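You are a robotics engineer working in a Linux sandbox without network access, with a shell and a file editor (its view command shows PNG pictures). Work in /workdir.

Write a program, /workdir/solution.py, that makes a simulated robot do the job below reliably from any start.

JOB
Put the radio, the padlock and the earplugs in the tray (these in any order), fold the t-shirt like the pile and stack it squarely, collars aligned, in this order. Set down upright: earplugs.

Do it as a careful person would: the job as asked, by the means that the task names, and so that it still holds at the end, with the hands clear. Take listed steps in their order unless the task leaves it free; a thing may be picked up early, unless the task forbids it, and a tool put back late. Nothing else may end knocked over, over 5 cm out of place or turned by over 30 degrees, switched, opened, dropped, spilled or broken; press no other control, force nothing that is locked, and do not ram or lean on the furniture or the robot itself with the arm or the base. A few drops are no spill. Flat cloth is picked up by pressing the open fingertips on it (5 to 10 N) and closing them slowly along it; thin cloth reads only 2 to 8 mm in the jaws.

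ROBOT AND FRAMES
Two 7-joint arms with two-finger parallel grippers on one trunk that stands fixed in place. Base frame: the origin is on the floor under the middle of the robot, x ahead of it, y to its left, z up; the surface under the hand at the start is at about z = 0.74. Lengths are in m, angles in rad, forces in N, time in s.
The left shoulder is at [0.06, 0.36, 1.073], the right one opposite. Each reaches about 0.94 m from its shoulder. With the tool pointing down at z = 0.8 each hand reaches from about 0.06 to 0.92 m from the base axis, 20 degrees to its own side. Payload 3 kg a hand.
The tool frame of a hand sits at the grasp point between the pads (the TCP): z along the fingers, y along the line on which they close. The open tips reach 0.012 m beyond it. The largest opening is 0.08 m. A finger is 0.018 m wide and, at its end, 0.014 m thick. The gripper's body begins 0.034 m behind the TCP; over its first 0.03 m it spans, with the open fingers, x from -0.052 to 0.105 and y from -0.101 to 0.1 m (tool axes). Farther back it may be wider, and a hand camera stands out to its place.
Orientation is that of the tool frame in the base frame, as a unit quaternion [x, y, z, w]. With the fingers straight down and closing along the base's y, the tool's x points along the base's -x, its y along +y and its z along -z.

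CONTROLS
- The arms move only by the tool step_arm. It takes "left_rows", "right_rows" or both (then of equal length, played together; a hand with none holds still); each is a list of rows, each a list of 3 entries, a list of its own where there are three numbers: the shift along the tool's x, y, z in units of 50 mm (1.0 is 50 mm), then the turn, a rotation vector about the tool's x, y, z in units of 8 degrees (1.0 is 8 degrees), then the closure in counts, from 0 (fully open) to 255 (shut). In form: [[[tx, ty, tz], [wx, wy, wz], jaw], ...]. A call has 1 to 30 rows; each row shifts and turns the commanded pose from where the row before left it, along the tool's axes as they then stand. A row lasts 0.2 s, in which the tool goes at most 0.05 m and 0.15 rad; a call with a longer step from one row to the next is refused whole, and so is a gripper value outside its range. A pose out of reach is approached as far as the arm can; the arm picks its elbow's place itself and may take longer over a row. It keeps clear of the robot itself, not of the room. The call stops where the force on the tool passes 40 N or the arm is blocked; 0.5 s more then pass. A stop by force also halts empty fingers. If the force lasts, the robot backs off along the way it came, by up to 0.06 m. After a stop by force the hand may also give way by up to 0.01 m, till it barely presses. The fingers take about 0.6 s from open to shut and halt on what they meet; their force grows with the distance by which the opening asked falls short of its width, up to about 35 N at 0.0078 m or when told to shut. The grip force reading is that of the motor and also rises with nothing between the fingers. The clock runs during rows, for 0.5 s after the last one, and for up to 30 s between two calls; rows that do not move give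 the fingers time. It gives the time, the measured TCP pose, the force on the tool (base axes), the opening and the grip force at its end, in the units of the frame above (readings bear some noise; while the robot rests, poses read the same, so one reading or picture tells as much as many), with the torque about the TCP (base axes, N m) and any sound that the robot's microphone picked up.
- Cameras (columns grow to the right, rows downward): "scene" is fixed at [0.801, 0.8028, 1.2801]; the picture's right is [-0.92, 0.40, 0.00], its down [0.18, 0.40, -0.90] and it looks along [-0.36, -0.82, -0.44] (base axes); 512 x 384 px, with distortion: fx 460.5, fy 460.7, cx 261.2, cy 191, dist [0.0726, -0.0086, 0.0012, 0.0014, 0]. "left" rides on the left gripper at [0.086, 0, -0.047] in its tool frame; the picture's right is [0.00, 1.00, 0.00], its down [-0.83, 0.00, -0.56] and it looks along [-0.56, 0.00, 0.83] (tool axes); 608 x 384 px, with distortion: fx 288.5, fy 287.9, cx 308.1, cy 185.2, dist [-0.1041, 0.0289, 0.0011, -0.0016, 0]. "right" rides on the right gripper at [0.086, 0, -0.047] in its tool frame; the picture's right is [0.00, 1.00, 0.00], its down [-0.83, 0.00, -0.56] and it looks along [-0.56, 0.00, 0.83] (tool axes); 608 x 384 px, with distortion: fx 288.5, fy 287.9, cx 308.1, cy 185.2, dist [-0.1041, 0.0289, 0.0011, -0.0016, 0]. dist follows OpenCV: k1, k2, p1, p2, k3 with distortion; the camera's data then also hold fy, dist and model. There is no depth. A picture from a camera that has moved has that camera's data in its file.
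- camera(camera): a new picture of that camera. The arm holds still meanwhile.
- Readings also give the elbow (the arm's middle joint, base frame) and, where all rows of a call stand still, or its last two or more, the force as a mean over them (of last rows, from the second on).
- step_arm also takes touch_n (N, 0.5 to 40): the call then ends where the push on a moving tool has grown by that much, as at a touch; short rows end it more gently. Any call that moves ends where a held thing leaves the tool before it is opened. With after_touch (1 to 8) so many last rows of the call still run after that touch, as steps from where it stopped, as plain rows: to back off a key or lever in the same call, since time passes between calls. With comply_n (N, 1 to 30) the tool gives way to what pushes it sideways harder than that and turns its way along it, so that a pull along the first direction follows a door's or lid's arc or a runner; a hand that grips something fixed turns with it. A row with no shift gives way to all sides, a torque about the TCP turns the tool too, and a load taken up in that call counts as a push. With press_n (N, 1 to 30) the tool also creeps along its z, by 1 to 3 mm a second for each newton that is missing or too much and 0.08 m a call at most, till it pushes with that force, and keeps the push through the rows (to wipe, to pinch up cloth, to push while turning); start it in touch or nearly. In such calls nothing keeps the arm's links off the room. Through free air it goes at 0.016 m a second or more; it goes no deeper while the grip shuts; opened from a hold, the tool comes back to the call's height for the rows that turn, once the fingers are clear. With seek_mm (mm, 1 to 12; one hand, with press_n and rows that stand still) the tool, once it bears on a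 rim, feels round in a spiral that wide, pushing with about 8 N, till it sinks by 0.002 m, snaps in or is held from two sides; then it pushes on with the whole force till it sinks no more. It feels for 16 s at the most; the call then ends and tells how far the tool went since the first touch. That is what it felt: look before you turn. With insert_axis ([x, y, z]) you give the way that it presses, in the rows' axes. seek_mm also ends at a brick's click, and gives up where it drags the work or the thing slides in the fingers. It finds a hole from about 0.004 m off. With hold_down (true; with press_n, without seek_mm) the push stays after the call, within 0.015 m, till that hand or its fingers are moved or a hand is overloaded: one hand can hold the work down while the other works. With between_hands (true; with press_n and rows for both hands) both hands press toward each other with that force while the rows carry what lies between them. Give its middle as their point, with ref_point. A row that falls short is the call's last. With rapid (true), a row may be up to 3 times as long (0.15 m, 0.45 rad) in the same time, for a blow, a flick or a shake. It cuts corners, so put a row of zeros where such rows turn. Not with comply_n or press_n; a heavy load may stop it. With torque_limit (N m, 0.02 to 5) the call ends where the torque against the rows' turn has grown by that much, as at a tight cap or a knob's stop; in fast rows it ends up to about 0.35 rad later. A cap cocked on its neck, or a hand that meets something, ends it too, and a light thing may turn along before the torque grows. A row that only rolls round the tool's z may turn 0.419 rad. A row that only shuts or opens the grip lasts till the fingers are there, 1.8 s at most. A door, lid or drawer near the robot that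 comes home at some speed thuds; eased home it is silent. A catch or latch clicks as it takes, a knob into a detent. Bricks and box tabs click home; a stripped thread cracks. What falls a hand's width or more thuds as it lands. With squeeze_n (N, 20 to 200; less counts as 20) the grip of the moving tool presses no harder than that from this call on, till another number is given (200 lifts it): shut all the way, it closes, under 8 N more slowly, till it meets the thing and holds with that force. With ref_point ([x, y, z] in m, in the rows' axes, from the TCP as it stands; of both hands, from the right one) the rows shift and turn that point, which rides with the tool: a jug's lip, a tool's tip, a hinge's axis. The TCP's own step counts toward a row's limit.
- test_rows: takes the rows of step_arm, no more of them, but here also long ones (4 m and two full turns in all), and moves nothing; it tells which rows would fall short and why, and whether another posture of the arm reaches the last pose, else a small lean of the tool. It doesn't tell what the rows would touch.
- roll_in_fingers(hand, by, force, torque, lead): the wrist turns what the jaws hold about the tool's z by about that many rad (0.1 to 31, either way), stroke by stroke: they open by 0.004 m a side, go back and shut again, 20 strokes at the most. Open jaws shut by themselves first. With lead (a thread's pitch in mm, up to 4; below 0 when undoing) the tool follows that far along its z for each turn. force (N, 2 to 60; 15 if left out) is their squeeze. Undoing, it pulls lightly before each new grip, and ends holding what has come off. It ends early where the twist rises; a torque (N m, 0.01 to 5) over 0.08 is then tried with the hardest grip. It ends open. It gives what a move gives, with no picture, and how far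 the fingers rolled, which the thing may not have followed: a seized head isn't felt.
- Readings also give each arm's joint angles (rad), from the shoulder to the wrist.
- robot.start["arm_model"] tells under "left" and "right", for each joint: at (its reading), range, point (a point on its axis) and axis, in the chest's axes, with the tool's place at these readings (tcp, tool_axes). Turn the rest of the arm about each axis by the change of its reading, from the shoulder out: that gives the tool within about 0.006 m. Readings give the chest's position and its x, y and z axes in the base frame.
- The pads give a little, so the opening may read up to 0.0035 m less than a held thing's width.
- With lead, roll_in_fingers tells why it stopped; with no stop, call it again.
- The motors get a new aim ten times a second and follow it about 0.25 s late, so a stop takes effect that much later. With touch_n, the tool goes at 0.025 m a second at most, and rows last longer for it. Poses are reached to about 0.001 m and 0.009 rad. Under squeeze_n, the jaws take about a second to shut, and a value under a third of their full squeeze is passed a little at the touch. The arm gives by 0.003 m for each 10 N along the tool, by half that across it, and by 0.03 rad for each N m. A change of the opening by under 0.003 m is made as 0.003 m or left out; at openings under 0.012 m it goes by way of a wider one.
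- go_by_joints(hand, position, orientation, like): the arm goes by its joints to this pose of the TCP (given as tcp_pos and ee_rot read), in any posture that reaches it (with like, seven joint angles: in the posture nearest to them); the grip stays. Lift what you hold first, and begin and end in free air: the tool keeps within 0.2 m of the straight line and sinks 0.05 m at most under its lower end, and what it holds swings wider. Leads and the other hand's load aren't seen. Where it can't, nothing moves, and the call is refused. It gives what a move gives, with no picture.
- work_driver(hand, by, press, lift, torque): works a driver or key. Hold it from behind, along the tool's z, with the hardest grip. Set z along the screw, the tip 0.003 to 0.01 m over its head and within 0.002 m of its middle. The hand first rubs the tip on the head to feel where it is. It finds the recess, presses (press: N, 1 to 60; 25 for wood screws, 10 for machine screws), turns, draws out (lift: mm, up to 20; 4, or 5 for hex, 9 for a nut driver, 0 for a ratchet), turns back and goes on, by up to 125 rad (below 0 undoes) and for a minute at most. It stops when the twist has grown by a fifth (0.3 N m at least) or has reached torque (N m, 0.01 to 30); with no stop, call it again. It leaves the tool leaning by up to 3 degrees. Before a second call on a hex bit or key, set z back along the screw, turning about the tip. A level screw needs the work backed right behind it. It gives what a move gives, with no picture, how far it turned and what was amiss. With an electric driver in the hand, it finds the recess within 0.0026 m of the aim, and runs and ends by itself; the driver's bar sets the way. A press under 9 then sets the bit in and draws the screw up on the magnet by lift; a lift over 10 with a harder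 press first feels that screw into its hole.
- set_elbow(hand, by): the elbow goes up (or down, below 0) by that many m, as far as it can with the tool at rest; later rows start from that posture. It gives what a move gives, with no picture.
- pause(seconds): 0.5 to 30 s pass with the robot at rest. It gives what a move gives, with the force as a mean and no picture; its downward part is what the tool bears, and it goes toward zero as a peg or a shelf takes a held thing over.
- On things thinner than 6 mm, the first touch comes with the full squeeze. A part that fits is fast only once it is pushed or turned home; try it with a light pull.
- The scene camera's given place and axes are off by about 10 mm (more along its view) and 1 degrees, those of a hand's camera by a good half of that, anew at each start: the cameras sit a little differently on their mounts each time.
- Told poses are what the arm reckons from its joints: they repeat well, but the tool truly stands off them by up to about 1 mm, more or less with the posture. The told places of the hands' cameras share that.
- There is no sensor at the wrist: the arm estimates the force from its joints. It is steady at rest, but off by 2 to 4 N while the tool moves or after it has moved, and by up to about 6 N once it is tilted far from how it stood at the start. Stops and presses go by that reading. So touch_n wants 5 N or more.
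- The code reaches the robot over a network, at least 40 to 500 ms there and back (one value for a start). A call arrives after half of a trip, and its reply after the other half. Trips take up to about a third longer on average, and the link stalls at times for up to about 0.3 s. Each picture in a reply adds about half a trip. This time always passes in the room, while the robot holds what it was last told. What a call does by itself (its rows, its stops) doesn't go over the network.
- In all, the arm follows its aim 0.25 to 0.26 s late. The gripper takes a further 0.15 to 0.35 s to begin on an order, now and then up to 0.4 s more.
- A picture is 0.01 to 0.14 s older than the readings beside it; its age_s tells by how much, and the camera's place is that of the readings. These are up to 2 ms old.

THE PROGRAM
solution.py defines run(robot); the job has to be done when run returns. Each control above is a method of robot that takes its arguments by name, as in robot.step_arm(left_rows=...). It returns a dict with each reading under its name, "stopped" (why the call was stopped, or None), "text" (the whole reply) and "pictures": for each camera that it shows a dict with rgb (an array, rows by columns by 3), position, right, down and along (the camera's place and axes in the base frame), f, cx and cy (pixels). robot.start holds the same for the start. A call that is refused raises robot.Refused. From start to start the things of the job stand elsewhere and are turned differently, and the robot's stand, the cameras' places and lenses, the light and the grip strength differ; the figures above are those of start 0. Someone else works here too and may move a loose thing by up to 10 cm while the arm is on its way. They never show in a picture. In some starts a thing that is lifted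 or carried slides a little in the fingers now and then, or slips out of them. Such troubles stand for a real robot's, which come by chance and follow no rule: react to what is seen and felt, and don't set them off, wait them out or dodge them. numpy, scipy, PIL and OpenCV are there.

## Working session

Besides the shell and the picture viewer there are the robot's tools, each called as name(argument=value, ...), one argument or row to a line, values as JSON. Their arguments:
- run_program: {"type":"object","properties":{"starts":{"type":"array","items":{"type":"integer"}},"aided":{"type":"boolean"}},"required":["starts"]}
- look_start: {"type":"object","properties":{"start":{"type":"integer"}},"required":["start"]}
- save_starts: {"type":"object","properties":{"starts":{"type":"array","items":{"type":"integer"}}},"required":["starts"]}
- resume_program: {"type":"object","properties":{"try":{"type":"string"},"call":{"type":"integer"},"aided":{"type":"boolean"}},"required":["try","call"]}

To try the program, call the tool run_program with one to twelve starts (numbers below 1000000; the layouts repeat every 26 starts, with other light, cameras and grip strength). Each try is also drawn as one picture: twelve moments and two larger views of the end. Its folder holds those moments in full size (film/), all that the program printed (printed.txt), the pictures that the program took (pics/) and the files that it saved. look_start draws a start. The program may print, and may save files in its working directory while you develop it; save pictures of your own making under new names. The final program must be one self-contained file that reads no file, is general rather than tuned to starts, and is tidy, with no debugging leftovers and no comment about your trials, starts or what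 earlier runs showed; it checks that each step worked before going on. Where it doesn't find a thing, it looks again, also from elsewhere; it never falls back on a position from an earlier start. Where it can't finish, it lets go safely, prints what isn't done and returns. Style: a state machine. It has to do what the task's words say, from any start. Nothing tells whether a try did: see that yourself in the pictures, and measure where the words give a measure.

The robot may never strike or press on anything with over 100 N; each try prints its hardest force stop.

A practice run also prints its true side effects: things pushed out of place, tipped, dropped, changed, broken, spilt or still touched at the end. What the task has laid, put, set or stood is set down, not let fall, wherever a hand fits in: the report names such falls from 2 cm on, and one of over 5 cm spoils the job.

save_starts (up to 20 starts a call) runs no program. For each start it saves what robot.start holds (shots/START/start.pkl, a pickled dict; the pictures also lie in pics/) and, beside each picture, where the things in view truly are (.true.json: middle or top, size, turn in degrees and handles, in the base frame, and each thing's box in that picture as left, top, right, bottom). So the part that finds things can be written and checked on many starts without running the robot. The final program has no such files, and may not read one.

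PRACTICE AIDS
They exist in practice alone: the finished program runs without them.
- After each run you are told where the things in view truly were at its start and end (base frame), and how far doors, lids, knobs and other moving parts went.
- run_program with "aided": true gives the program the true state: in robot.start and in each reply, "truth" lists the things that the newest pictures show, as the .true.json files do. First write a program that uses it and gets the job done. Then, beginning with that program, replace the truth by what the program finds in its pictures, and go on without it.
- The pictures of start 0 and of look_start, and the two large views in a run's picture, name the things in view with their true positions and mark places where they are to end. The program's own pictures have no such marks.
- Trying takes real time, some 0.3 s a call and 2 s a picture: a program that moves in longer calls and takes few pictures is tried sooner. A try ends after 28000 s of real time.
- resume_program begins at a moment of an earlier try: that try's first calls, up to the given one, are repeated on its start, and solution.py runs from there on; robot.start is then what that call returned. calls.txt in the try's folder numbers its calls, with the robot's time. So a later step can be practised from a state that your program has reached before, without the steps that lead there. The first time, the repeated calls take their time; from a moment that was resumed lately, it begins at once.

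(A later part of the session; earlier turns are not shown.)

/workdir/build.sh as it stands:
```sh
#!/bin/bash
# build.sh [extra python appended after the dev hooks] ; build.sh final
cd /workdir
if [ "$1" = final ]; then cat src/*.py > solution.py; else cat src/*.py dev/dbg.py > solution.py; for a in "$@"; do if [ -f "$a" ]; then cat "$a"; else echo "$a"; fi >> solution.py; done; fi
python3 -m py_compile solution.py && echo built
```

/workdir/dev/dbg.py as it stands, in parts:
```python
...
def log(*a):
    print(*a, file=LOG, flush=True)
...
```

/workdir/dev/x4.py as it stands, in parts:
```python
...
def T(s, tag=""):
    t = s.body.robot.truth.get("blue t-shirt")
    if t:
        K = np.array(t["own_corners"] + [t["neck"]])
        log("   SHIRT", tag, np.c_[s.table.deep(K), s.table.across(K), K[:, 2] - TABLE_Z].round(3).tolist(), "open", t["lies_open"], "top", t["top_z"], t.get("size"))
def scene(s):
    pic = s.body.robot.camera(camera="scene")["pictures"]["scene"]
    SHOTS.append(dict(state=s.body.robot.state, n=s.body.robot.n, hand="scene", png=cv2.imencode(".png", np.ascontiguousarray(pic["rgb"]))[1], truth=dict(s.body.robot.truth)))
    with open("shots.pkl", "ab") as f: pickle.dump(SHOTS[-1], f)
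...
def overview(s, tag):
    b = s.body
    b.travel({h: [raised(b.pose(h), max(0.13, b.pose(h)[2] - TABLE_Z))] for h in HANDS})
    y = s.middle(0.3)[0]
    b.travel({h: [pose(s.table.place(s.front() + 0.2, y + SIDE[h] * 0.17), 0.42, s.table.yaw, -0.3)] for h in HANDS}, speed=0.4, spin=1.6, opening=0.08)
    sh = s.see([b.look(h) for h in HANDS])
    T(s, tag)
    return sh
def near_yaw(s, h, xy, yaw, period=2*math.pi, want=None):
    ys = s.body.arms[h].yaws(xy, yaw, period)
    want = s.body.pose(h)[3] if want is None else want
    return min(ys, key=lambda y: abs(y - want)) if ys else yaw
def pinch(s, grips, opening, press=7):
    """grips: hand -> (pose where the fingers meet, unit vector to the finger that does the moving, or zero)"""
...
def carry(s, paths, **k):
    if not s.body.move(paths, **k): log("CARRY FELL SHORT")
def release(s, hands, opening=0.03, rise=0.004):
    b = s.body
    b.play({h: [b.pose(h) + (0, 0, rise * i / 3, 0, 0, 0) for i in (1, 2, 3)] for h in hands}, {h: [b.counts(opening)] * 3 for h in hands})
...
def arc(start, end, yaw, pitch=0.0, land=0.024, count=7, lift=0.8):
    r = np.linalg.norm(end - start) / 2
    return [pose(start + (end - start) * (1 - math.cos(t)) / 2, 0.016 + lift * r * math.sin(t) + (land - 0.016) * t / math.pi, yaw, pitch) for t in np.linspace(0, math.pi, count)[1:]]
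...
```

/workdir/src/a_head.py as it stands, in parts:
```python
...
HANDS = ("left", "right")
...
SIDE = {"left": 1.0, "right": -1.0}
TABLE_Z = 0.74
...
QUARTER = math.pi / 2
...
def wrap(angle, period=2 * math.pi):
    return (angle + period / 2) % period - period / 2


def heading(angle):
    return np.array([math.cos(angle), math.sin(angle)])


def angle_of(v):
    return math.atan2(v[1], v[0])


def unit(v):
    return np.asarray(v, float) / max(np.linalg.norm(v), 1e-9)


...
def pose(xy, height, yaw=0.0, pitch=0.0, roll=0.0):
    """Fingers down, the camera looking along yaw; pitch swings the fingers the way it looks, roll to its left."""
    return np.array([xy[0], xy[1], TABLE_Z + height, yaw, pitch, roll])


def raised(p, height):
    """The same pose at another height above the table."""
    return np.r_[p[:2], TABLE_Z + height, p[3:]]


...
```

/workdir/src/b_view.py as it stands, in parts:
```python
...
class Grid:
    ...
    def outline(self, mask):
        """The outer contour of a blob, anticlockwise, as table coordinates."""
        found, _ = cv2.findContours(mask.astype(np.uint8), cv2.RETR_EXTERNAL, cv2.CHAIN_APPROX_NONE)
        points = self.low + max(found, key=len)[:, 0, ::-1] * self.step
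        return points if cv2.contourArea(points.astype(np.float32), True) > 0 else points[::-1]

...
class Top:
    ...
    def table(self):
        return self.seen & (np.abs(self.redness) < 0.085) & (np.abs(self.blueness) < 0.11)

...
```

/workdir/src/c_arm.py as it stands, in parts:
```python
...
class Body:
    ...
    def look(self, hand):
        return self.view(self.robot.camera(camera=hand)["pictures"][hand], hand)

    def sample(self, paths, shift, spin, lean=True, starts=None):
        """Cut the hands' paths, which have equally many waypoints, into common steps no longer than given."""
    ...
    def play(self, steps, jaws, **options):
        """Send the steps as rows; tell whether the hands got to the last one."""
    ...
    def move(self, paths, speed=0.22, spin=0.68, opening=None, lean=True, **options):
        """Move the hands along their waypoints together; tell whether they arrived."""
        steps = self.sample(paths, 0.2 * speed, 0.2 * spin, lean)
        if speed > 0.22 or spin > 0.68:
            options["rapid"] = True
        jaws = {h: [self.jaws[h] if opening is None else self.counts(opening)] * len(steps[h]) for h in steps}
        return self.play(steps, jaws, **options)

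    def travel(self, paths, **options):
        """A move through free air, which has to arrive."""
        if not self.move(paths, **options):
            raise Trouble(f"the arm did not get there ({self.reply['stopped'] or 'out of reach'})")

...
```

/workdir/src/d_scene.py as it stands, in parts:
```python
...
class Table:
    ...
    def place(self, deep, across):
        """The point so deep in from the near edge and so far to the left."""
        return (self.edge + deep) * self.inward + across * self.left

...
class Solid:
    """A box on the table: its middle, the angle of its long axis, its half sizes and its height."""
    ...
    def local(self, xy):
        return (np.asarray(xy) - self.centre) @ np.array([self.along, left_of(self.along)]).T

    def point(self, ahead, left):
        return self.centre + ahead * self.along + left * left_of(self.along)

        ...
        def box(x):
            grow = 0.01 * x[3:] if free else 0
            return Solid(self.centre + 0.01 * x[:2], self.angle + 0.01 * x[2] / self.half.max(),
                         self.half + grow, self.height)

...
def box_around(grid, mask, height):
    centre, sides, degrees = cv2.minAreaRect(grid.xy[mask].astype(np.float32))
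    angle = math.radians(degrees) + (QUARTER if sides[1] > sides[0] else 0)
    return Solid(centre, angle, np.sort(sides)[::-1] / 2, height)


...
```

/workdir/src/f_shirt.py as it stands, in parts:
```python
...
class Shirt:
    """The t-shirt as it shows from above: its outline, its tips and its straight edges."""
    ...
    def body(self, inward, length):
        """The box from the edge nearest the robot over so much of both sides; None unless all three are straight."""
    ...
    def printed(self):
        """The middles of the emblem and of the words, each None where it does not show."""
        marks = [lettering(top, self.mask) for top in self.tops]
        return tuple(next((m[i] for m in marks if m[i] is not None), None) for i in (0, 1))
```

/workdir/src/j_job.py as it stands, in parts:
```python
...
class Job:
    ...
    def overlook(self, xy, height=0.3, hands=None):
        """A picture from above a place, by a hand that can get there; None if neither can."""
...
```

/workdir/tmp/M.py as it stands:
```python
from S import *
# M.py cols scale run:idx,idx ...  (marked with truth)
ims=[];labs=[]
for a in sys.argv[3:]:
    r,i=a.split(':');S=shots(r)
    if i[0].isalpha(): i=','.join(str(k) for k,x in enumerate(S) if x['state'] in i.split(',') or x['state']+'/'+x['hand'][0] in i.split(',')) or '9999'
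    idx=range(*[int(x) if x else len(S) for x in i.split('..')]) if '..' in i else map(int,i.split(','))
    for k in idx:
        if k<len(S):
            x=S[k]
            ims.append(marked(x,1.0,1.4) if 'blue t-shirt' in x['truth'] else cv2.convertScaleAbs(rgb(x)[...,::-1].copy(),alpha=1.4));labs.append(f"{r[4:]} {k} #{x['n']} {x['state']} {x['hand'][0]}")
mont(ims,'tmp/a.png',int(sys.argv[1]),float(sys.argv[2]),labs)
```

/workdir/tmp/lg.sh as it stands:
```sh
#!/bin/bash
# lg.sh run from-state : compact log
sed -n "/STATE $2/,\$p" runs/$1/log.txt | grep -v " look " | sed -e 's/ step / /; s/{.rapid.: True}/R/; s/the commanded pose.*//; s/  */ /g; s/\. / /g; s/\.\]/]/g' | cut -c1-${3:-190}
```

View /workdir/tmp/a.png

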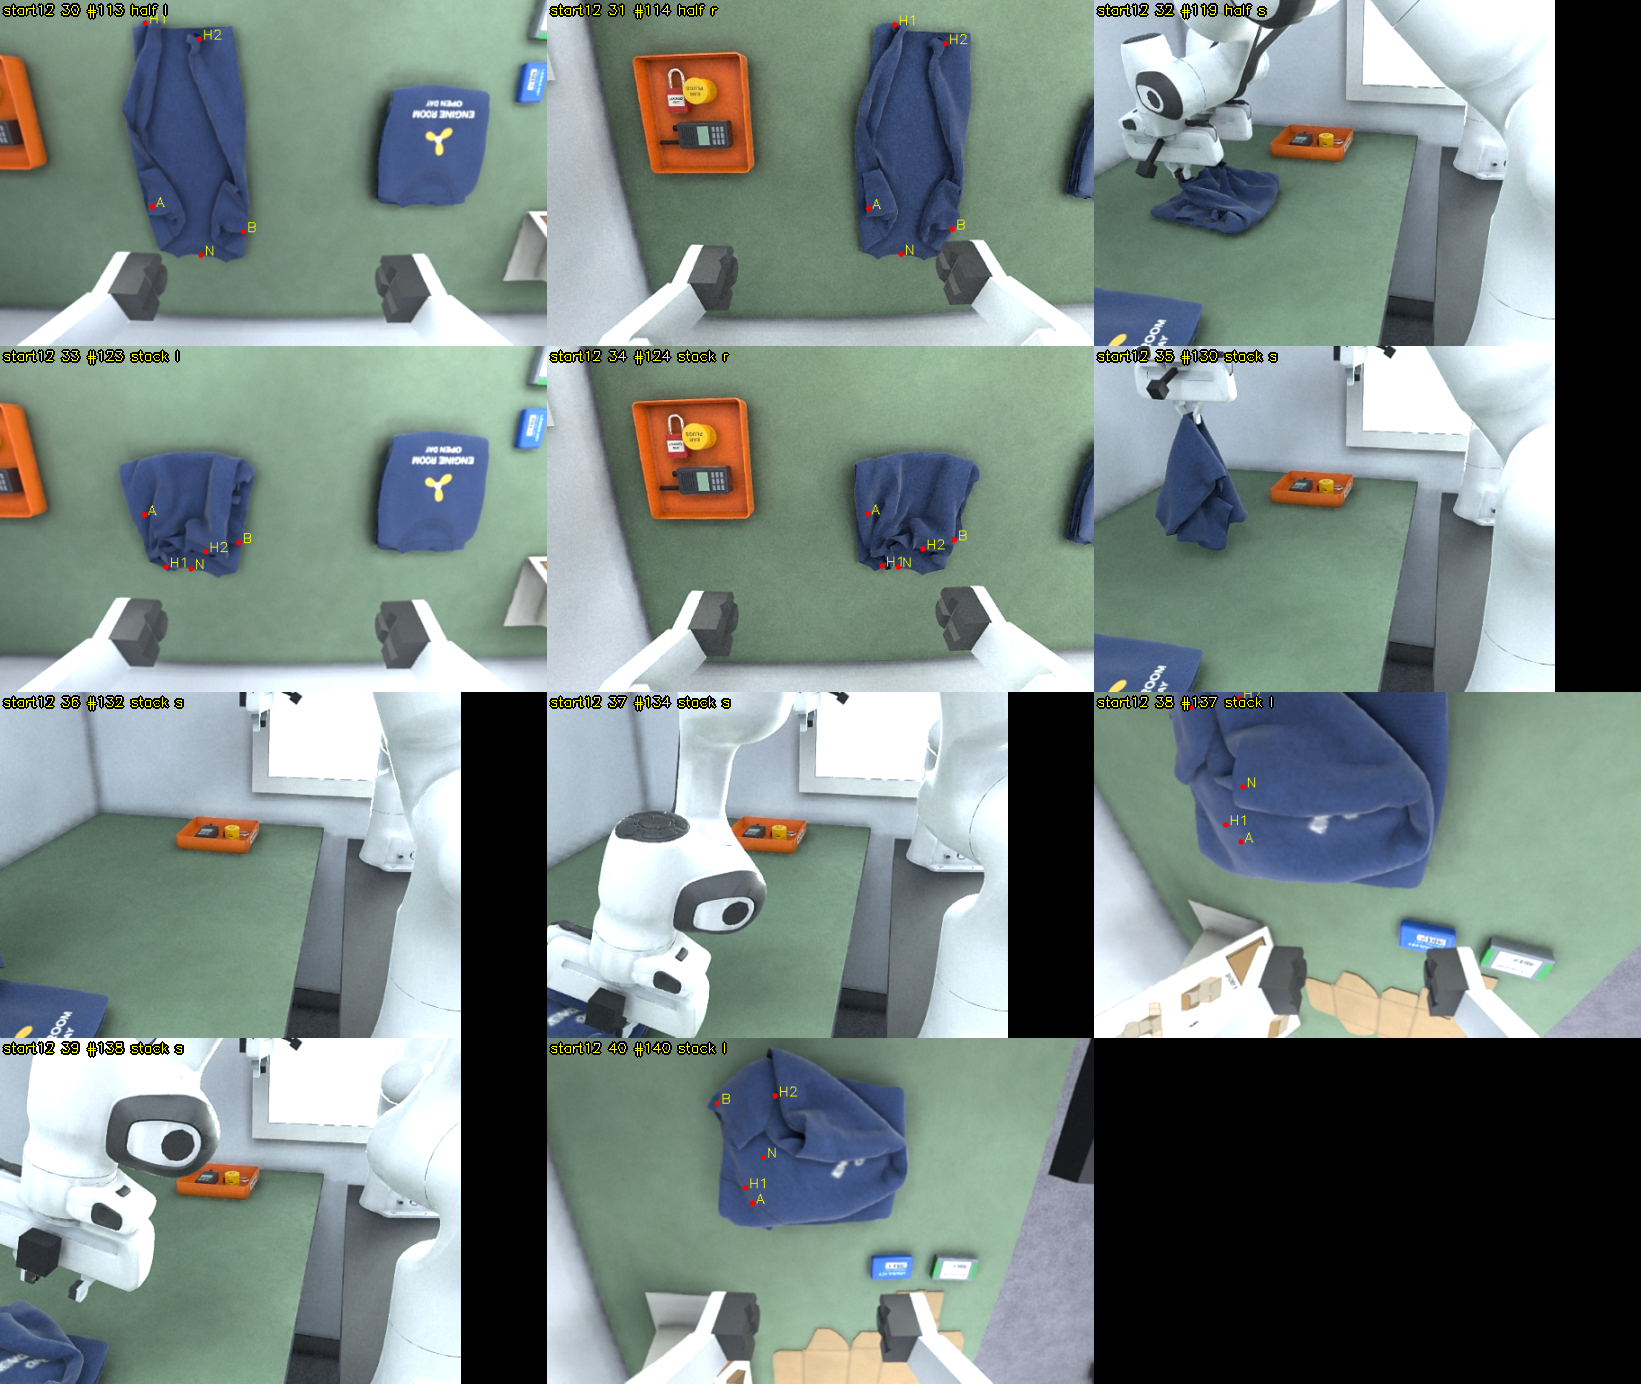

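```bash
cd /workdir && cat > dev/x5.py <<'EOF'

def watch(s, tag):
    s.body.look("right"); scene(s); T(s, tag)
def half(s):
    b = s.body
    sh = s.overview("strip"); box = sh.body(s.table.inward, 0.36)
    n = box.along; L = 2 * box.half[0]
    A = {h: box.point(0.036 - box.half[0], SIDE[h] * 0.08) for h in HANDS}
    yaw = {h: box.angle - SIDE[h] * QUARTER for h in HANDS}
    s.pinch({h: (pose(A[h], 0.017, yaw[h], 0.15), -n) for h in HANDS}, 0.03)
    A = {h: box.point(0.036 - box.half[0], SIDE[h] * 0.087) for h in HANDS}
    F = {h: A[h] - 0.07 * n for h in HANDS}; R = L / 2 - 0.036
    s.carry({h: [pose(A[h], 0.04, yaw[h], 0.15), pose(F[h], 0.12, yaw[h], 0.15), pose(F[h] - 0.02 * n, R, yaw[h], 0.15)] for h in HANDS}, speed=0.17)
    scene(s); T(s, "up")
    s.carry({h: [pose(F[h] + 0.08 * n, R - 0.01, yaw[h], 0.15), pose(F[h] + 0.18 * n, 0.13, yaw[h], 0.15), pose(F[h] + (R + 0.035) * n, 0.04, yaw[h], 0.15)] for h in HANDS}, speed=0.17)
    scene(s); T(s, "down")
    s.release(HANDS)
    return "stack"
def stack(s):
    b = s.body; u, v, Y = s.table.inward, s.table.left, s.table.yaw
    sh = s.overview("half")
    log("truth", b.robot.truth["blue t-shirt"])
    C = sh.outline[np.argmax(sh.outline @ (u + v))]; d = unit(C - sh.centre)
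    b.travel({"right": [pose(s.table.place(0.15, -0.05), 0.36, Y + 1.1, 0.1)]}, speed=0.4, spin=1.5)
    y = s.near_yaw("left", C, angle_of(d) + QUARTER, math.pi, Y - 0.8)
    s.pinch({"left": (pose(C - 0.035 * d, 0.017, y), d)}, 0.04, press=8)
    p = s.pile; G = p.point(0.115, 0.1) - 0.035 * heading(p.angle + 0.78); S = C - 0.035 * d
    for i, (f, h) in enumerate(((0.2, 0.05), (0.45, 0.07), (0.7, 0.07), (1.0, 0.07))):
        s.carry({"left": [pose(S + f * (G - S), h, y)]}, speed=0.1)
        watch(s, f)
    s.release(["left"], 0.04)
    h = b.pose("left")
    b.move({"left": [raised(h, 0.2)]}, speed=0.12)
    s.overlook(p.centre, 0.33, ["left"]); T(s, "end"); log(b.robot.truth.get("blue t-shirt"))
    return "finish"
for f in (half, stack): setattr(Job, f.__name__, f)
EOF
./build.sh dev/x4.py dev/x5.py 'RESUME=("010_start12", 110, "half")'; sed -n '105,113p' runs/010_start12/calls.txt | cut -c1-200
```

```text
built
105 217.0 s step_arm
106 219.0 s step_arm
107 222.0 s step_arm
108 225.3 s step_arm
109 225.6 s camera
110 227.2 s step_arm
111 229.4 s step_arm
112 232.6 s step_arm
113 232.9 s camera
```

resume_program(
  try="010_start12",
  call=110,
  aided=true,
)

```text
start 12: the program ran to its end; ended at 283 s after 36 calls; force stops 0; side effects: none; picture: runs/011_start12/film.png
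truly, at the start (base frame, m): radio middle [0.348, -0.288, 0.755], turned 147.0 degrees; shirt tray top [0.54, -0.4, 0.744], turned -90.0 degrees; padlock middle [0.351, -0.09, 0.75], turned 116.0 degrees; earplugs middle [0.404, 0.324, 0.762], turned -136.0 degrees; blue t-shirt middle [0.484, 0.048, 0.77], its own corners (two of the hem, then the upper outer ends) [[0.407, 0.071, 0.742], [0.472, 0.02, 0.744], [0.47, -0.037, 0.741], [0.432, 0.139, 0.741]], the middle of its top edge [0.583, 0.02, 0.749], 18% lying open; tray middle [0.54, -0.4, 0.76], turned -90.0 degrees; folded blue t-shirt middle [0.601, 0.466, 0.771], turned -88.0 degrees; folded blue t-shirt middle [0.61, 0.471, 0.75], turned -90.0 degrees
truly, at the end (base frame, m): radio middle [0.576, -0.41, 0.759], turned -180.0 degrees; shirt tray top [0.54, -0.4, 0.744], turned -90.0 degrees; padlock middle [0.494, -0.434, 0.754], turned 89.0 degrees; earplugs middle [0.497, -0.386, 0.766], turned -91.0 degrees; blue t-shirt middle [0.664, 0.394, 0.779], its own corners (two of the hem, then the upper outer ends) [[0.793, 0.406, 0.761], [0.669, 0.481, 0.804], [0.634, 0.516, 0.802], [0.734, 0.352, 0.761]], the middle of its top edge [0.737, 0.502, 0.75], 30% lying open; folded blue t-shirt middle [0.601, 0.467, 0.771], turned -87.0 degrees; folded blue t-shirt middle [0.61, 0.473, 0.75], turned -90.0 degrees; licence key case middle [0.47, 0.657, 0.748], turned 3.0 degrees
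truly, parts that move: brown mailer right inner wall turns from 90 (shut) to 0 (open) degrees: -0 at the start, -0 to -0 on the way, -0 at the end; brown mailer right lid wing turns from 90 (shut) to 0 (open) degrees: 0 at the start, 0 to 0 on the way, 0 at the end; brown mailer right back ear turns from 90 (shut) to 0 (open) degrees: 0 at the start, 0 to 0 on the way, 0 at the end; brown mailer right wall top turns from 90 (shut) to 0 (open) degrees: -0 at the start, -0 to -0 on the way, -0 at the end; brown mailer right outer wall turns from 90 (shut) to 0 (open) degrees: -0 at the start, -0 to -0 on the way, -0 at the end; brown mailer tuck flap turns from 90 (shut) to 0 (open) degrees: -0 at the start, -0 to -0 on the way, -0 at the end; brown mailer lid turns from 90 (shut) to 0 (open) degrees: -0 at the start, -0 to -0 on the way, -0 at the end
Not done: the t-shirt not folded and stacked
```

```bash
cd /workdir; export PYTHONPATH=$PYTHONPATH:tmp; tmp/lg.sh 011_start12 half 420;  python3 tmp/M.py 3 0.9 011_start12:2..
```

```text
STATE half after #110 cpu 0.9
 #111 [228.6|770] n=3 l:[0.429 0.034 0.869] g29.9 F[-0 0 -0] r:[ 0.759 -0.016 0.87 ] g30.4 F[ 0 0 -1] 
 #112 [231.8|773] n=11 R l:[0.56 0.172 1.16 ] g79.9 F[-1 1 -1] r:[ 0.561 -0.168 1.161] g79.9 F[0 1 0] 
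 SHIRT strip [[0.15, -0.05, 0.024], [0.177, 0.04, 0.025], [0.541, 0.105, 0.022], [0.488, -0.08, 0.022], [0.614, 0.003, 0.003]] open 0.53 top 0.778 None
 #115 [236.4|780] n=7 R l:[0.414 0.091 0.801] g30.6 F[-1 1 -0] r:[ 0.409 -0.069 0.8 ] g29.9 F[1 0 1] 
 #116 [237.8|784] n=2 l:[0.415 0.092 0.76 ] g30.4 F[-1 2 -0] r:[ 0.411 -0.068 0.761] g29.9 F[ 0 -0 1] 
 #117 [240.9|800] n=11 {'press_n': 7} l:[0.43 0.09 0.755] g3.8 F[-0 1 7] r:[ 0.426 -0.068 0.757] g3.2 F[-3 -0 7] 
 #118 [243.3|813] n=8 l:[0.34 0.1 0.939] g3.8 F[ 0 1 -1] r:[ 0.336 -0.073 0.94 ] g3.1 F[ 0 1 -0] 
 SHIRT up [[0.083, -0.054, 0.211], [0.097, 0.034, 0.188], [0.371, 0.114, 0.02], [0.315, -0.07, 0.021], [0.443, 0.012, 0.004]] open 0.44 top 0.961 None
 #120 [247.6|847] n=11 l:[0.598 0.095 0.78 ] g4.0 F[-2 1 0] r:[ 0.592 -0.08 0.78 ] g3.1 F[-0 -0 1] 
 SHIRT down [[0.372, -0.07, 0.053], [0.371, 0.063, 0.018], [0.371, 0.112, 0.021], [0.324, -0.068, 0.013], [0.443, 0.012, 0.004]] open 0.32 top 0.796 None
 #122 [249.6|868] n=3 l:[0.598 0.095 0.784] g29.9 F[-1 1 -1] r:[ 0.593 -0.081 0.784] g30.1 F[ 1 -1 -0] 
STATE stack after #122 cpu 1.4
 #123 [250.9|879] n=2 l:[0.597 0.095 0.87 ] g29.9 F[-1 1 -2] r:[ 0.593 -0.081 0.87 ] g30.1 F[-0 0 -1] 
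 #124 [253.6|884] n=6 R l:[0.56 0.171 1.159] g79.9 F[-3 2 -1] r:[ 0.559 -0.167 1.16 ] g79.7 F[-0 1 0] 
 SHIRT half [[0.394, -0.07, 0.031], [0.37, 0.063, 0.019], [0.37, 0.112, 0.022], [0.319, -0.068, 0.017], [0.443, 0.012, 0.004]] open 0.32 top 0.789 None
truth {'name': 'blue t-shirt', 'centre': [0.54, 0.015, 0.753], 'corners': [[0.434, -0.104, 0.755], [0.669, -0.073, 0.75], [0.678, 0.109, 0.756], [0.438, 0.115, 0.758]], 'top_z': 0.789, 'own_corners': [[0.634, -0.067, 0.771], [0.61, 0.066, 0.759], [0.609, 0.115, 0.762], [0.559, -0.066, 0.757]], 'lies_open': 0.32, 'neck': [0.683, 0.015, 0.744]}
 #127 [256.6|890] n=4 R r:[ 0.391 -0.048 1.1 ] g79.7 F[ 1 -0 -1] 
 #128 [259.4|893] n=6 R l:[0.667 0.1 0.801] g40.0 F[ 0 1 -1] 
 #129 [260.8|900] n=2 l:[0.668 0.101 0.76 ] g40.0 F[ 1 0 -2] 
 #130 [263.8|929] n=11 {'press_n': 8} l:[0.654 0.09 0.756] g4.1 F[3 3 8] 
 #131 [266.4|948] n=5 l:[0.656 0.178 0.784] g4.0 F[ 0 2 -2] 
 SHIRT 0.2 [[0.442, 0.012, 0.031], [0.382, 0.135, 0.023], [0.364, 0.18, 0.031], [0.37, -0.009, 0.017], [0.464, 0.107, 0.005]] open 0.32 top 0.79 None
 #134 [269.6|970] n=6 l:[0.666 0.291 0.809] g4.0 F[ 0 1 -1] 
 SHIRT 0.45 [[0.49, 0.146, 0.032], [0.406, 0.251, 0.03], [0.378, 0.288, 0.046], [0.423, 0.111, 0.017], [0.489, 0.24, 0.019]] open 0.31 top 0.811 None
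 #137 [272.6|993] n=6 l:[0.674 0.403 0.81 ] g4.0 F[ 0 -0 -2] 
 SHIRT 0.7 [[0.512, 0.261, 0.031], [0.415, 0.345, 0.055], [0.383, 0.382, 0.067], [0.451, 0.217, 0.017], [0.5, 0.355, 0.025]] open 0.31 top 0.82 None
 #140 [275.9|1026] n=7 l:[0.684 0.539 0.811] g4.0 F[-0 -1 -2] 
 SHIRT 1.0 [[0.555, 0.403, 0.021], [0.431, 0.479, 0.064], [0.398, 0.511, 0.071], [0.496, 0.349, 0.021], [0.503, 0.501, 0.017]] open 0.29 top 0.836 None
 #143 [278.3|1053] n=3 l:[0.684 0.539 0.815] g40.0 F[-1 1 -2] 
 #144 [280.4|1067] n=6 l:[0.684 0.539 0.94 ] g40.0 F[ 1 1 -2] 
 #145 [282.0|1069] go_b n= {'hand': 'left'} l:[0.601 0.453 1.07 ] g40.0 F[ 2 1 -2] r:[ 0.391 -0.048 1.1 ] g79.7 F[1 0 0] 
 SHIRT end [[0.555, 0.403, 0.021], [0.431, 0.478, 0.064], [0.396, 0.513, 0.062], [0.496, 0.349, 0.021], [0.499, 0.499, 0.01]] open 0.3 top 0.835 None
{'name': 'blue t-shirt', 'centre': [0.664, 0.394, 0.779], 'corners': [[0.529, 0.375, 0.804], [0.68, 0.242, 0.76], [0.801, 0.439, 0.744], [0.688, 0.557, 0.801]], 'top_z': 0.835, 'own_corners': [[0.793, 0.406, 0.761], [0.669, 0.481, 0.804], [0.634, 0.516, 0.802], [0.734, 0.352, 0.761]], 'lies_open': 0.3, 'neck': [0.737, 0.502, 0.75]}
```

View /workdir/tmp/a.png

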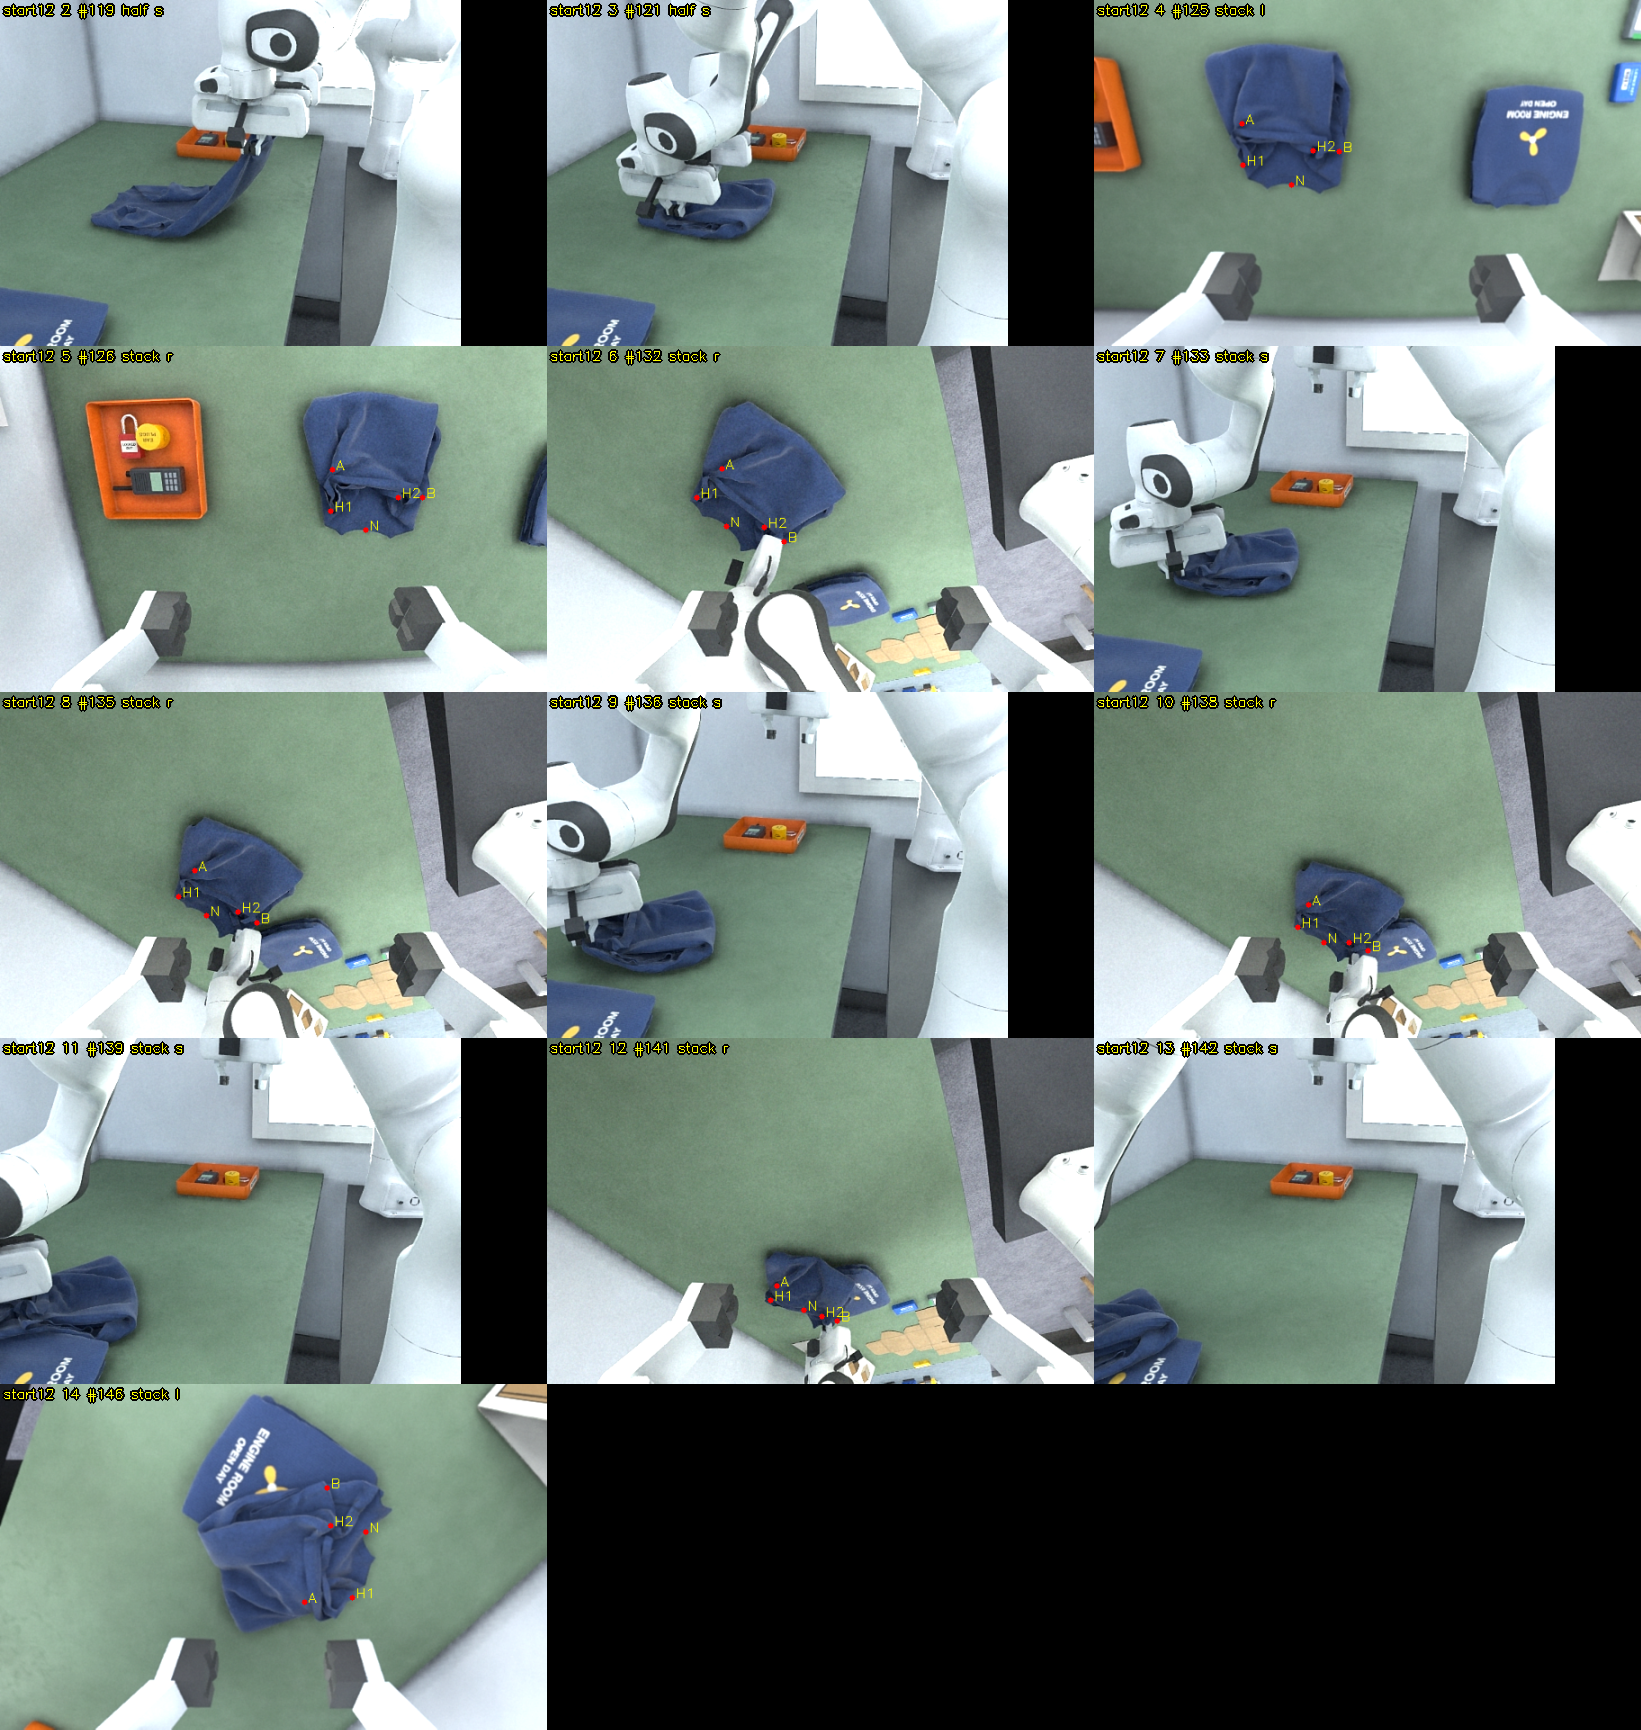

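```bash
cd /workdir && export PYTHONPATH=$PYTHONPATH:tmp; python3 tmp/M.py 3 1.0 010_start12:read_shirt,second,hem/l,sides/l 010_start1:read_shirt,second,hem/l,sides/l,half/l  010_start18:hem/l,sides/l,fold_sides/s
```

```text
(no output)
```

View /workdir/tmp/a.png

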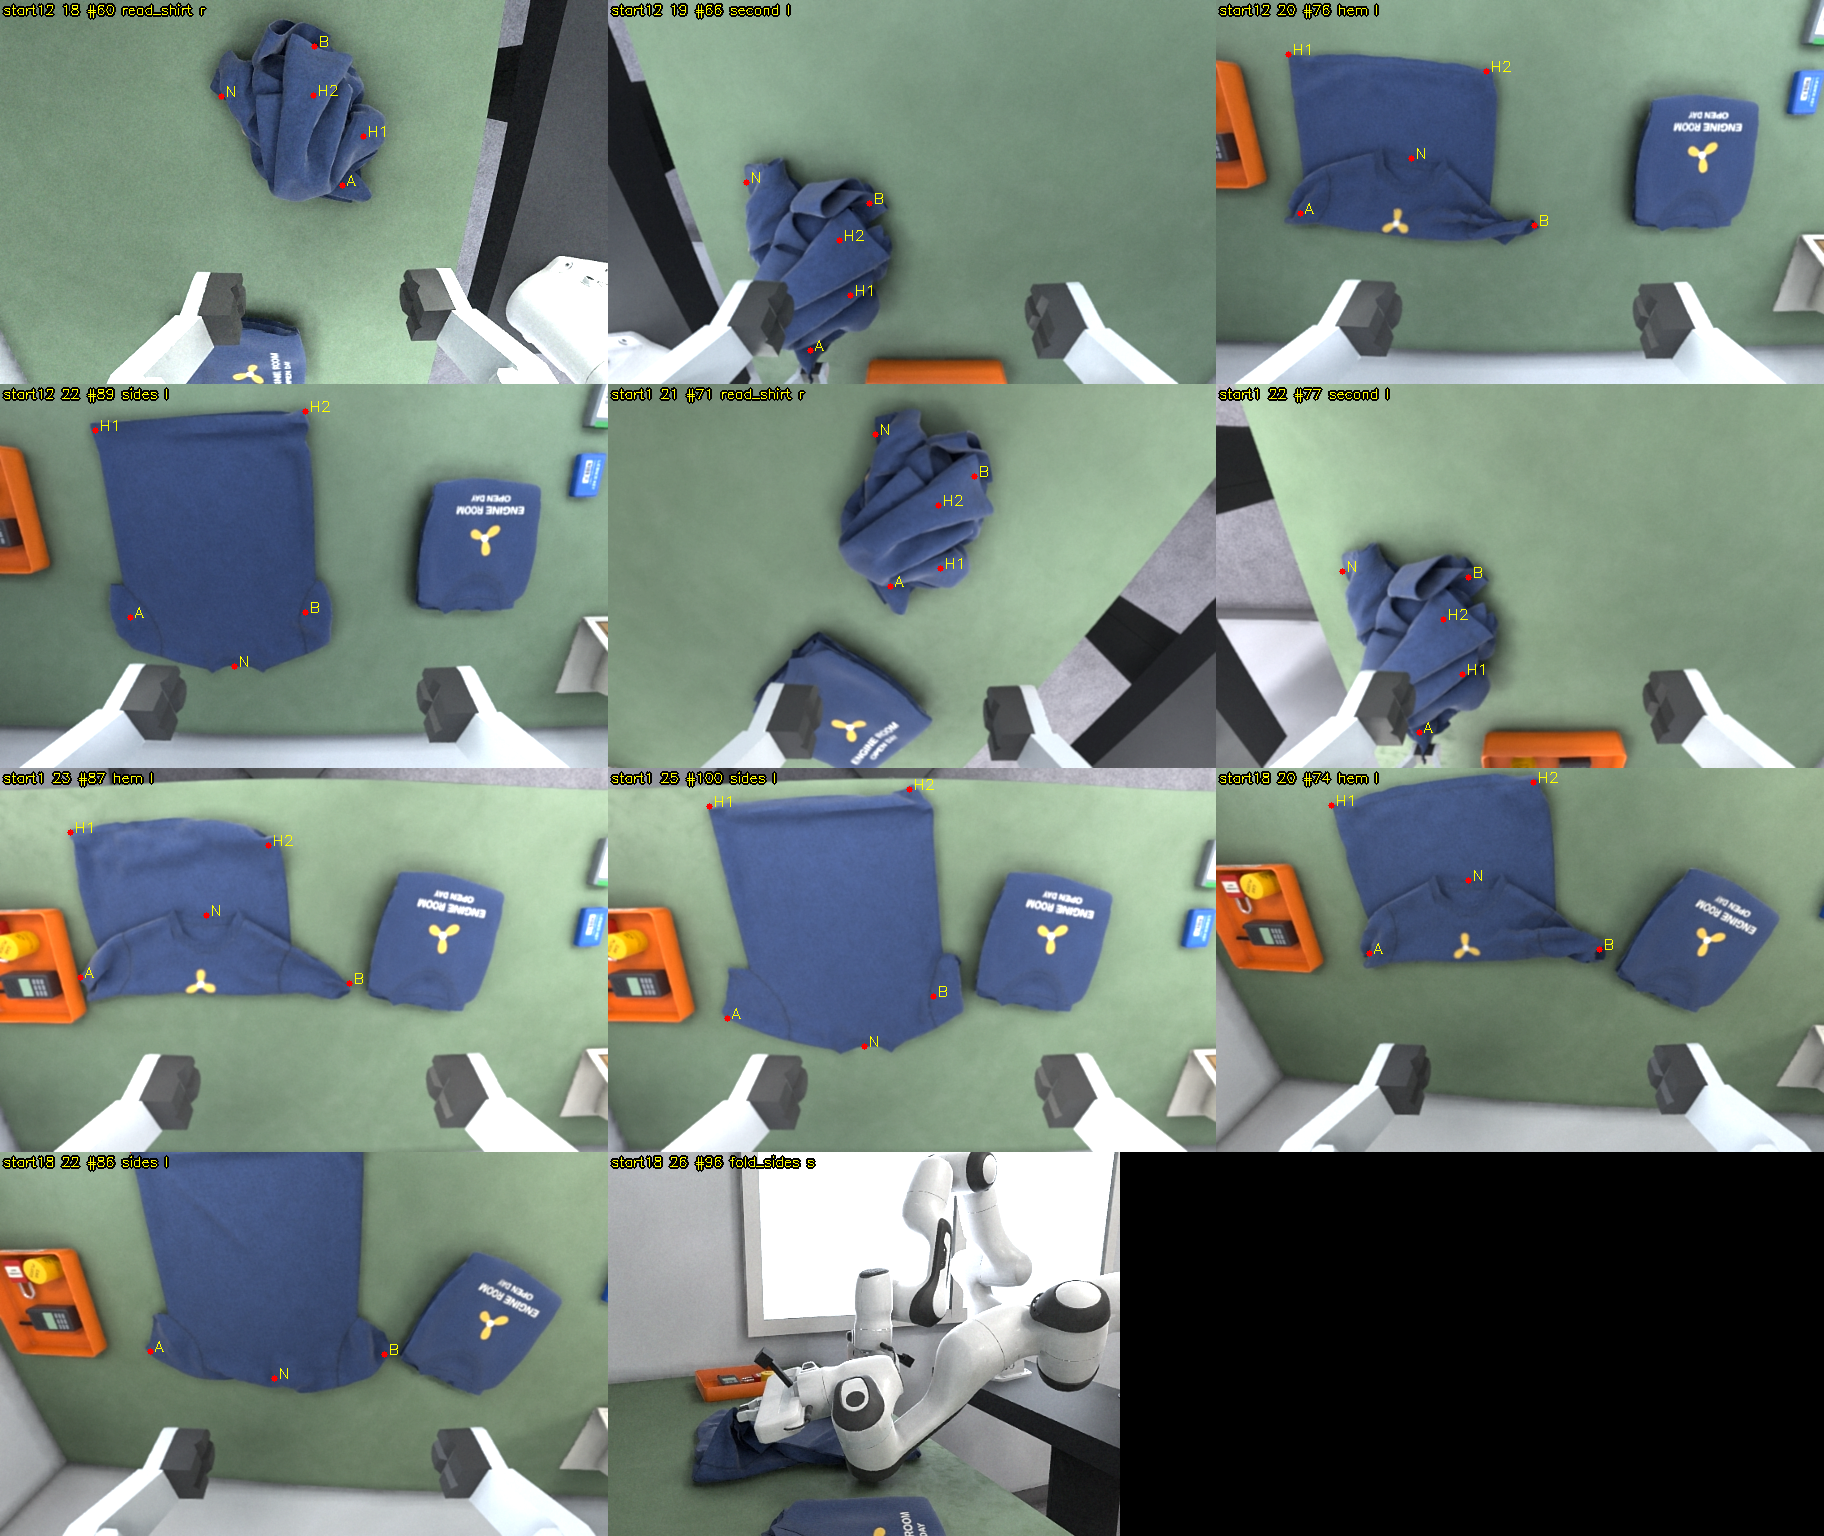

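```bash
cd /workdir && cat > dev/x5.py <<'EOF'

def watch(s, tag):
    s.body.look("right"); T(s, tag)
def packet(s, views, centre, height=0.02, solids=None):
    sh = Shirt(views, s.table, centre, [s.tray, s.pile] if solids is None else solids, height)
    box = box_around(sh.grid, sh.mask, 0.03)
    e, w = sh.printed()
    log("packet", box.centre, box.half * 2, box.angle, e, w)
    if e is not None:
        way = e - (w if w is not None else box.centre)
        q = round(wrap(angle_of(way) - box.angle) / QUARTER)
        box = Solid(box.centre, wrap(box.angle + q * QUARTER), np.roll(box.half, q), 0.03)
    return sh, box
def half(s):
    b = s.body
    sh = s.overview("strip"); box = sh.body(s.table.inward, 0.36)
    n = box.along; L = 2 * box.half[0]
    A = {h: box.point(box.half[0] - 0.055, SIDE[h] * 0.078) for h in HANDS}
    yaw = {h: box.angle - SIDE[h] * QUARTER for h in HANDS}
    s.pinch({h: (pose(A[h], 0.017, yaw[h], 0.15), n) for h in HANDS}, 0.03)
    A = {h: box.point(box.half[0] - 0.055, SIDE[h] * 0.082) for h in HANDS}
    s.carry({h: arc(A[h], A[h] - (L - 0.055 - 0.02) * n, yaw[h], 0.15, 0.035, 9, 0.75) for h in HANDS}, speed=0.17)
    scene(s); T(s, "down")
    s.release(HANDS)
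    return "stack"
def slide(s, h, start, path, force=4, opening=0.08):
    b = s.body
    b.travel({h: [raised(start, 0.13), raised(start, 0.06)]}, speed=0.35, spin=1.6, opening=opening)
    b.move({h: [raised(start, 0.022)]}, speed=0.15)
    here = b.pose(h)
    steps = b.sample({h: [raised(p, here[2] - TABLE_Z) for p in path]}, 0.025, 0.14)[h]
    b.play({h: [here] * 3 + steps}, {h: [b.jaws[h]] * (3 + len(steps))}, press_n=force)
    b.move({h: [raised(b.pose(h), 0.13)]})
def stack(s):
    b = s.body; u, v, Y = s.table.inward, s.table.left, s.table.yaw
    sh = s.overview("half")
    log("truth", b.robot.truth["blue t-shirt"])
    b.travel({"right": [pose(s.table.place(0.08, -0.17), 0.36, Y + 0.9, 0.0)]}, speed=0.4, spin=1.5)
    sh, box = s.packet([b.look("right")], sh.centre)
    p = s.pile
    turn_ = wrap(p.angle - box.angle + math.pi) - math.pi
    if turn_ > 0: turn_ -= 2 * math.pi
    y0 = 0.6
    s.slide("left", pose(box.centre, 0, y0), [pose(box.centre, 0, y0 + turn_)])
    b.travel({"left": [pose(box.centre + (0, 0.05), 0.3, -1.5, -0.2)]}, speed=0.4, spin=1.5)
    sh, box = s.packet([b.look("left"), b.look("right")], box.centre); T(s, "turned")
    goal = Solid(p.point(-0.2, -0.225), p.angle, box.half, 0)
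    s.slide("left", pose(box.point(0, 0.04), 0, box.angle - QUARTER), [pose(goal.point(0, 0.04), 0, goal.angle - QUARTER)])
    b.travel({"left": [pose(goal.centre + (0.03, 0.08), 0.3, -1.5, -0.2)]}, speed=0.4, spin=1.5)
    sh, box = s.packet([b.look("left")], goal.centre); T(s, "slid")
    d = heading(box.angle + 0.78)
    C = sh.outline[np.argmax(sh.outline @ d)]
    y = s.near_yaw("left", C, angle_of(d) + QUARTER, math.pi, Y - 0.8)
    S = C - 0.035 * d
    s.pinch({"left": (pose(S, 0.017, y), d)}, 0.04, press=8)
    G = p.point(*box.local(S))
    b.travel({"right": [pose(s.table.place(0.15, -0.05), 0.36, Y + 1.1, 0.1)]}, speed=0.4, spin=1.5)
    for i, (f, h) in enumerate(((0.05, 0.07), (0.4, 0.085), (0.7, 0.08), (1.0, 0.072))):
        s.carry({"left": [pose(S + f * (G - S), h, y)]}, speed=0.1)
        if i: watch(s, f)
    s.release(["left"], 0.04)
    h = b.pose("left")
    b.move({"left": [raised(h, 0.2)]}, speed=0.12)
    s.overlook(p.centre, 0.33, ["left"]); T(s, "end"); log(b.robot.truth.get("blue t-shirt"))
    return "finish"
for f in (half, stack, slide, packet): setattr(Job, f.__name__, f)
EOF
./build.sh dev/x4.py dev/x5.py 'RESUME=("010_start12", 110, "half")'
```

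```text
built
```

resume_program(
  try="010_start12",
  call=110,
  aided=true,
)

```text
start 12: the program ran to its end; ended at 306 s after 44 calls; force stops 0; side effects: none; picture: runs/012_start12/film.png
truly, at the start (base frame, m): radio middle [0.348, -0.288, 0.755], turned 147.0 degrees; shirt tray top [0.54, -0.4, 0.744], turned -90.0 degrees; padlock middle [0.351, -0.09, 0.75], turned 116.0 degrees; earplugs middle [0.404, 0.324, 0.762], turned -136.0 degrees; blue t-shirt middle [0.484, 0.048, 0.77], its own corners (two of the hem, then the upper outer ends) [[0.407, 0.071, 0.742], [0.472, 0.02, 0.744], [0.47, -0.037, 0.741], [0.432, 0.139, 0.741]], the middle of its top edge [0.583, 0.02, 0.749], 18% lying open; tray middle [0.54, -0.4, 0.76], turned -90.0 degrees; folded blue t-shirt middle [0.601, 0.466, 0.771], turned -88.0 degrees; folded blue t-shirt middle [0.61, 0.471, 0.75], turned -90.0 degrees
truly, at the end (base frame, m): radio middle [0.576, -0.41, 0.759], turned -180.0 degrees; shirt tray top [0.54, -0.4, 0.744], turned -90.0 degrees; padlock middle [0.494, -0.434, 0.754], turned 89.0 degrees; earplugs middle [0.497, -0.386, 0.766], turned -91.0 degrees; blue t-shirt middle [0.577, 0.432, 0.781], its own corners (two of the hem, then the upper outer ends) [[0.686, 0.49, 0.792], [0.659, 0.412, 0.799], [0.596, 0.344, 0.748], [0.53, 0.489, 0.797]], the middle of its top edge [0.698, 0.441, 0.784], 26% lying open; folded blue t-shirt middle [0.641, 0.507, 0.771], turned -91.0 degrees; folded blue t-shirt middle [0.628, 0.49, 0.75], turned -92.0 degrees; licence key case middle [0.47, 0.657, 0.748], turned 3.0 degrees
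truly, parts that move: brown mailer right inner wall turns from 90 (shut) to 0 (open) degrees: -0 at the start, -0 to -0 on the way, -0 at the end; brown mailer right wall top turns from 90 (shut) to 0 (open) degrees: -0 at the start, -0 to -0 on the way, -0 at the end; brown mailer right lid wing turns from 90 (shut) to 0 (open) degrees: 0 at the start, 0 to 0 on the way, 0 at the end; brown mailer right back ear turns from 90 (shut) to 0 (open) degrees: 0 at the start, 0 to 0 on the way, 0 at the end; brown mailer right outer wall turns from 90 (shut) to 0 (open) degrees: -0 at the start, -0 to -0 on the way, -0 at the end; brown mailer tuck flap turns from 90 (shut) to 0 (open) degrees: -0 at the start, -0 to -0 on the way, -0 at the end
Not done: the t-shirt not folded and stacked
```

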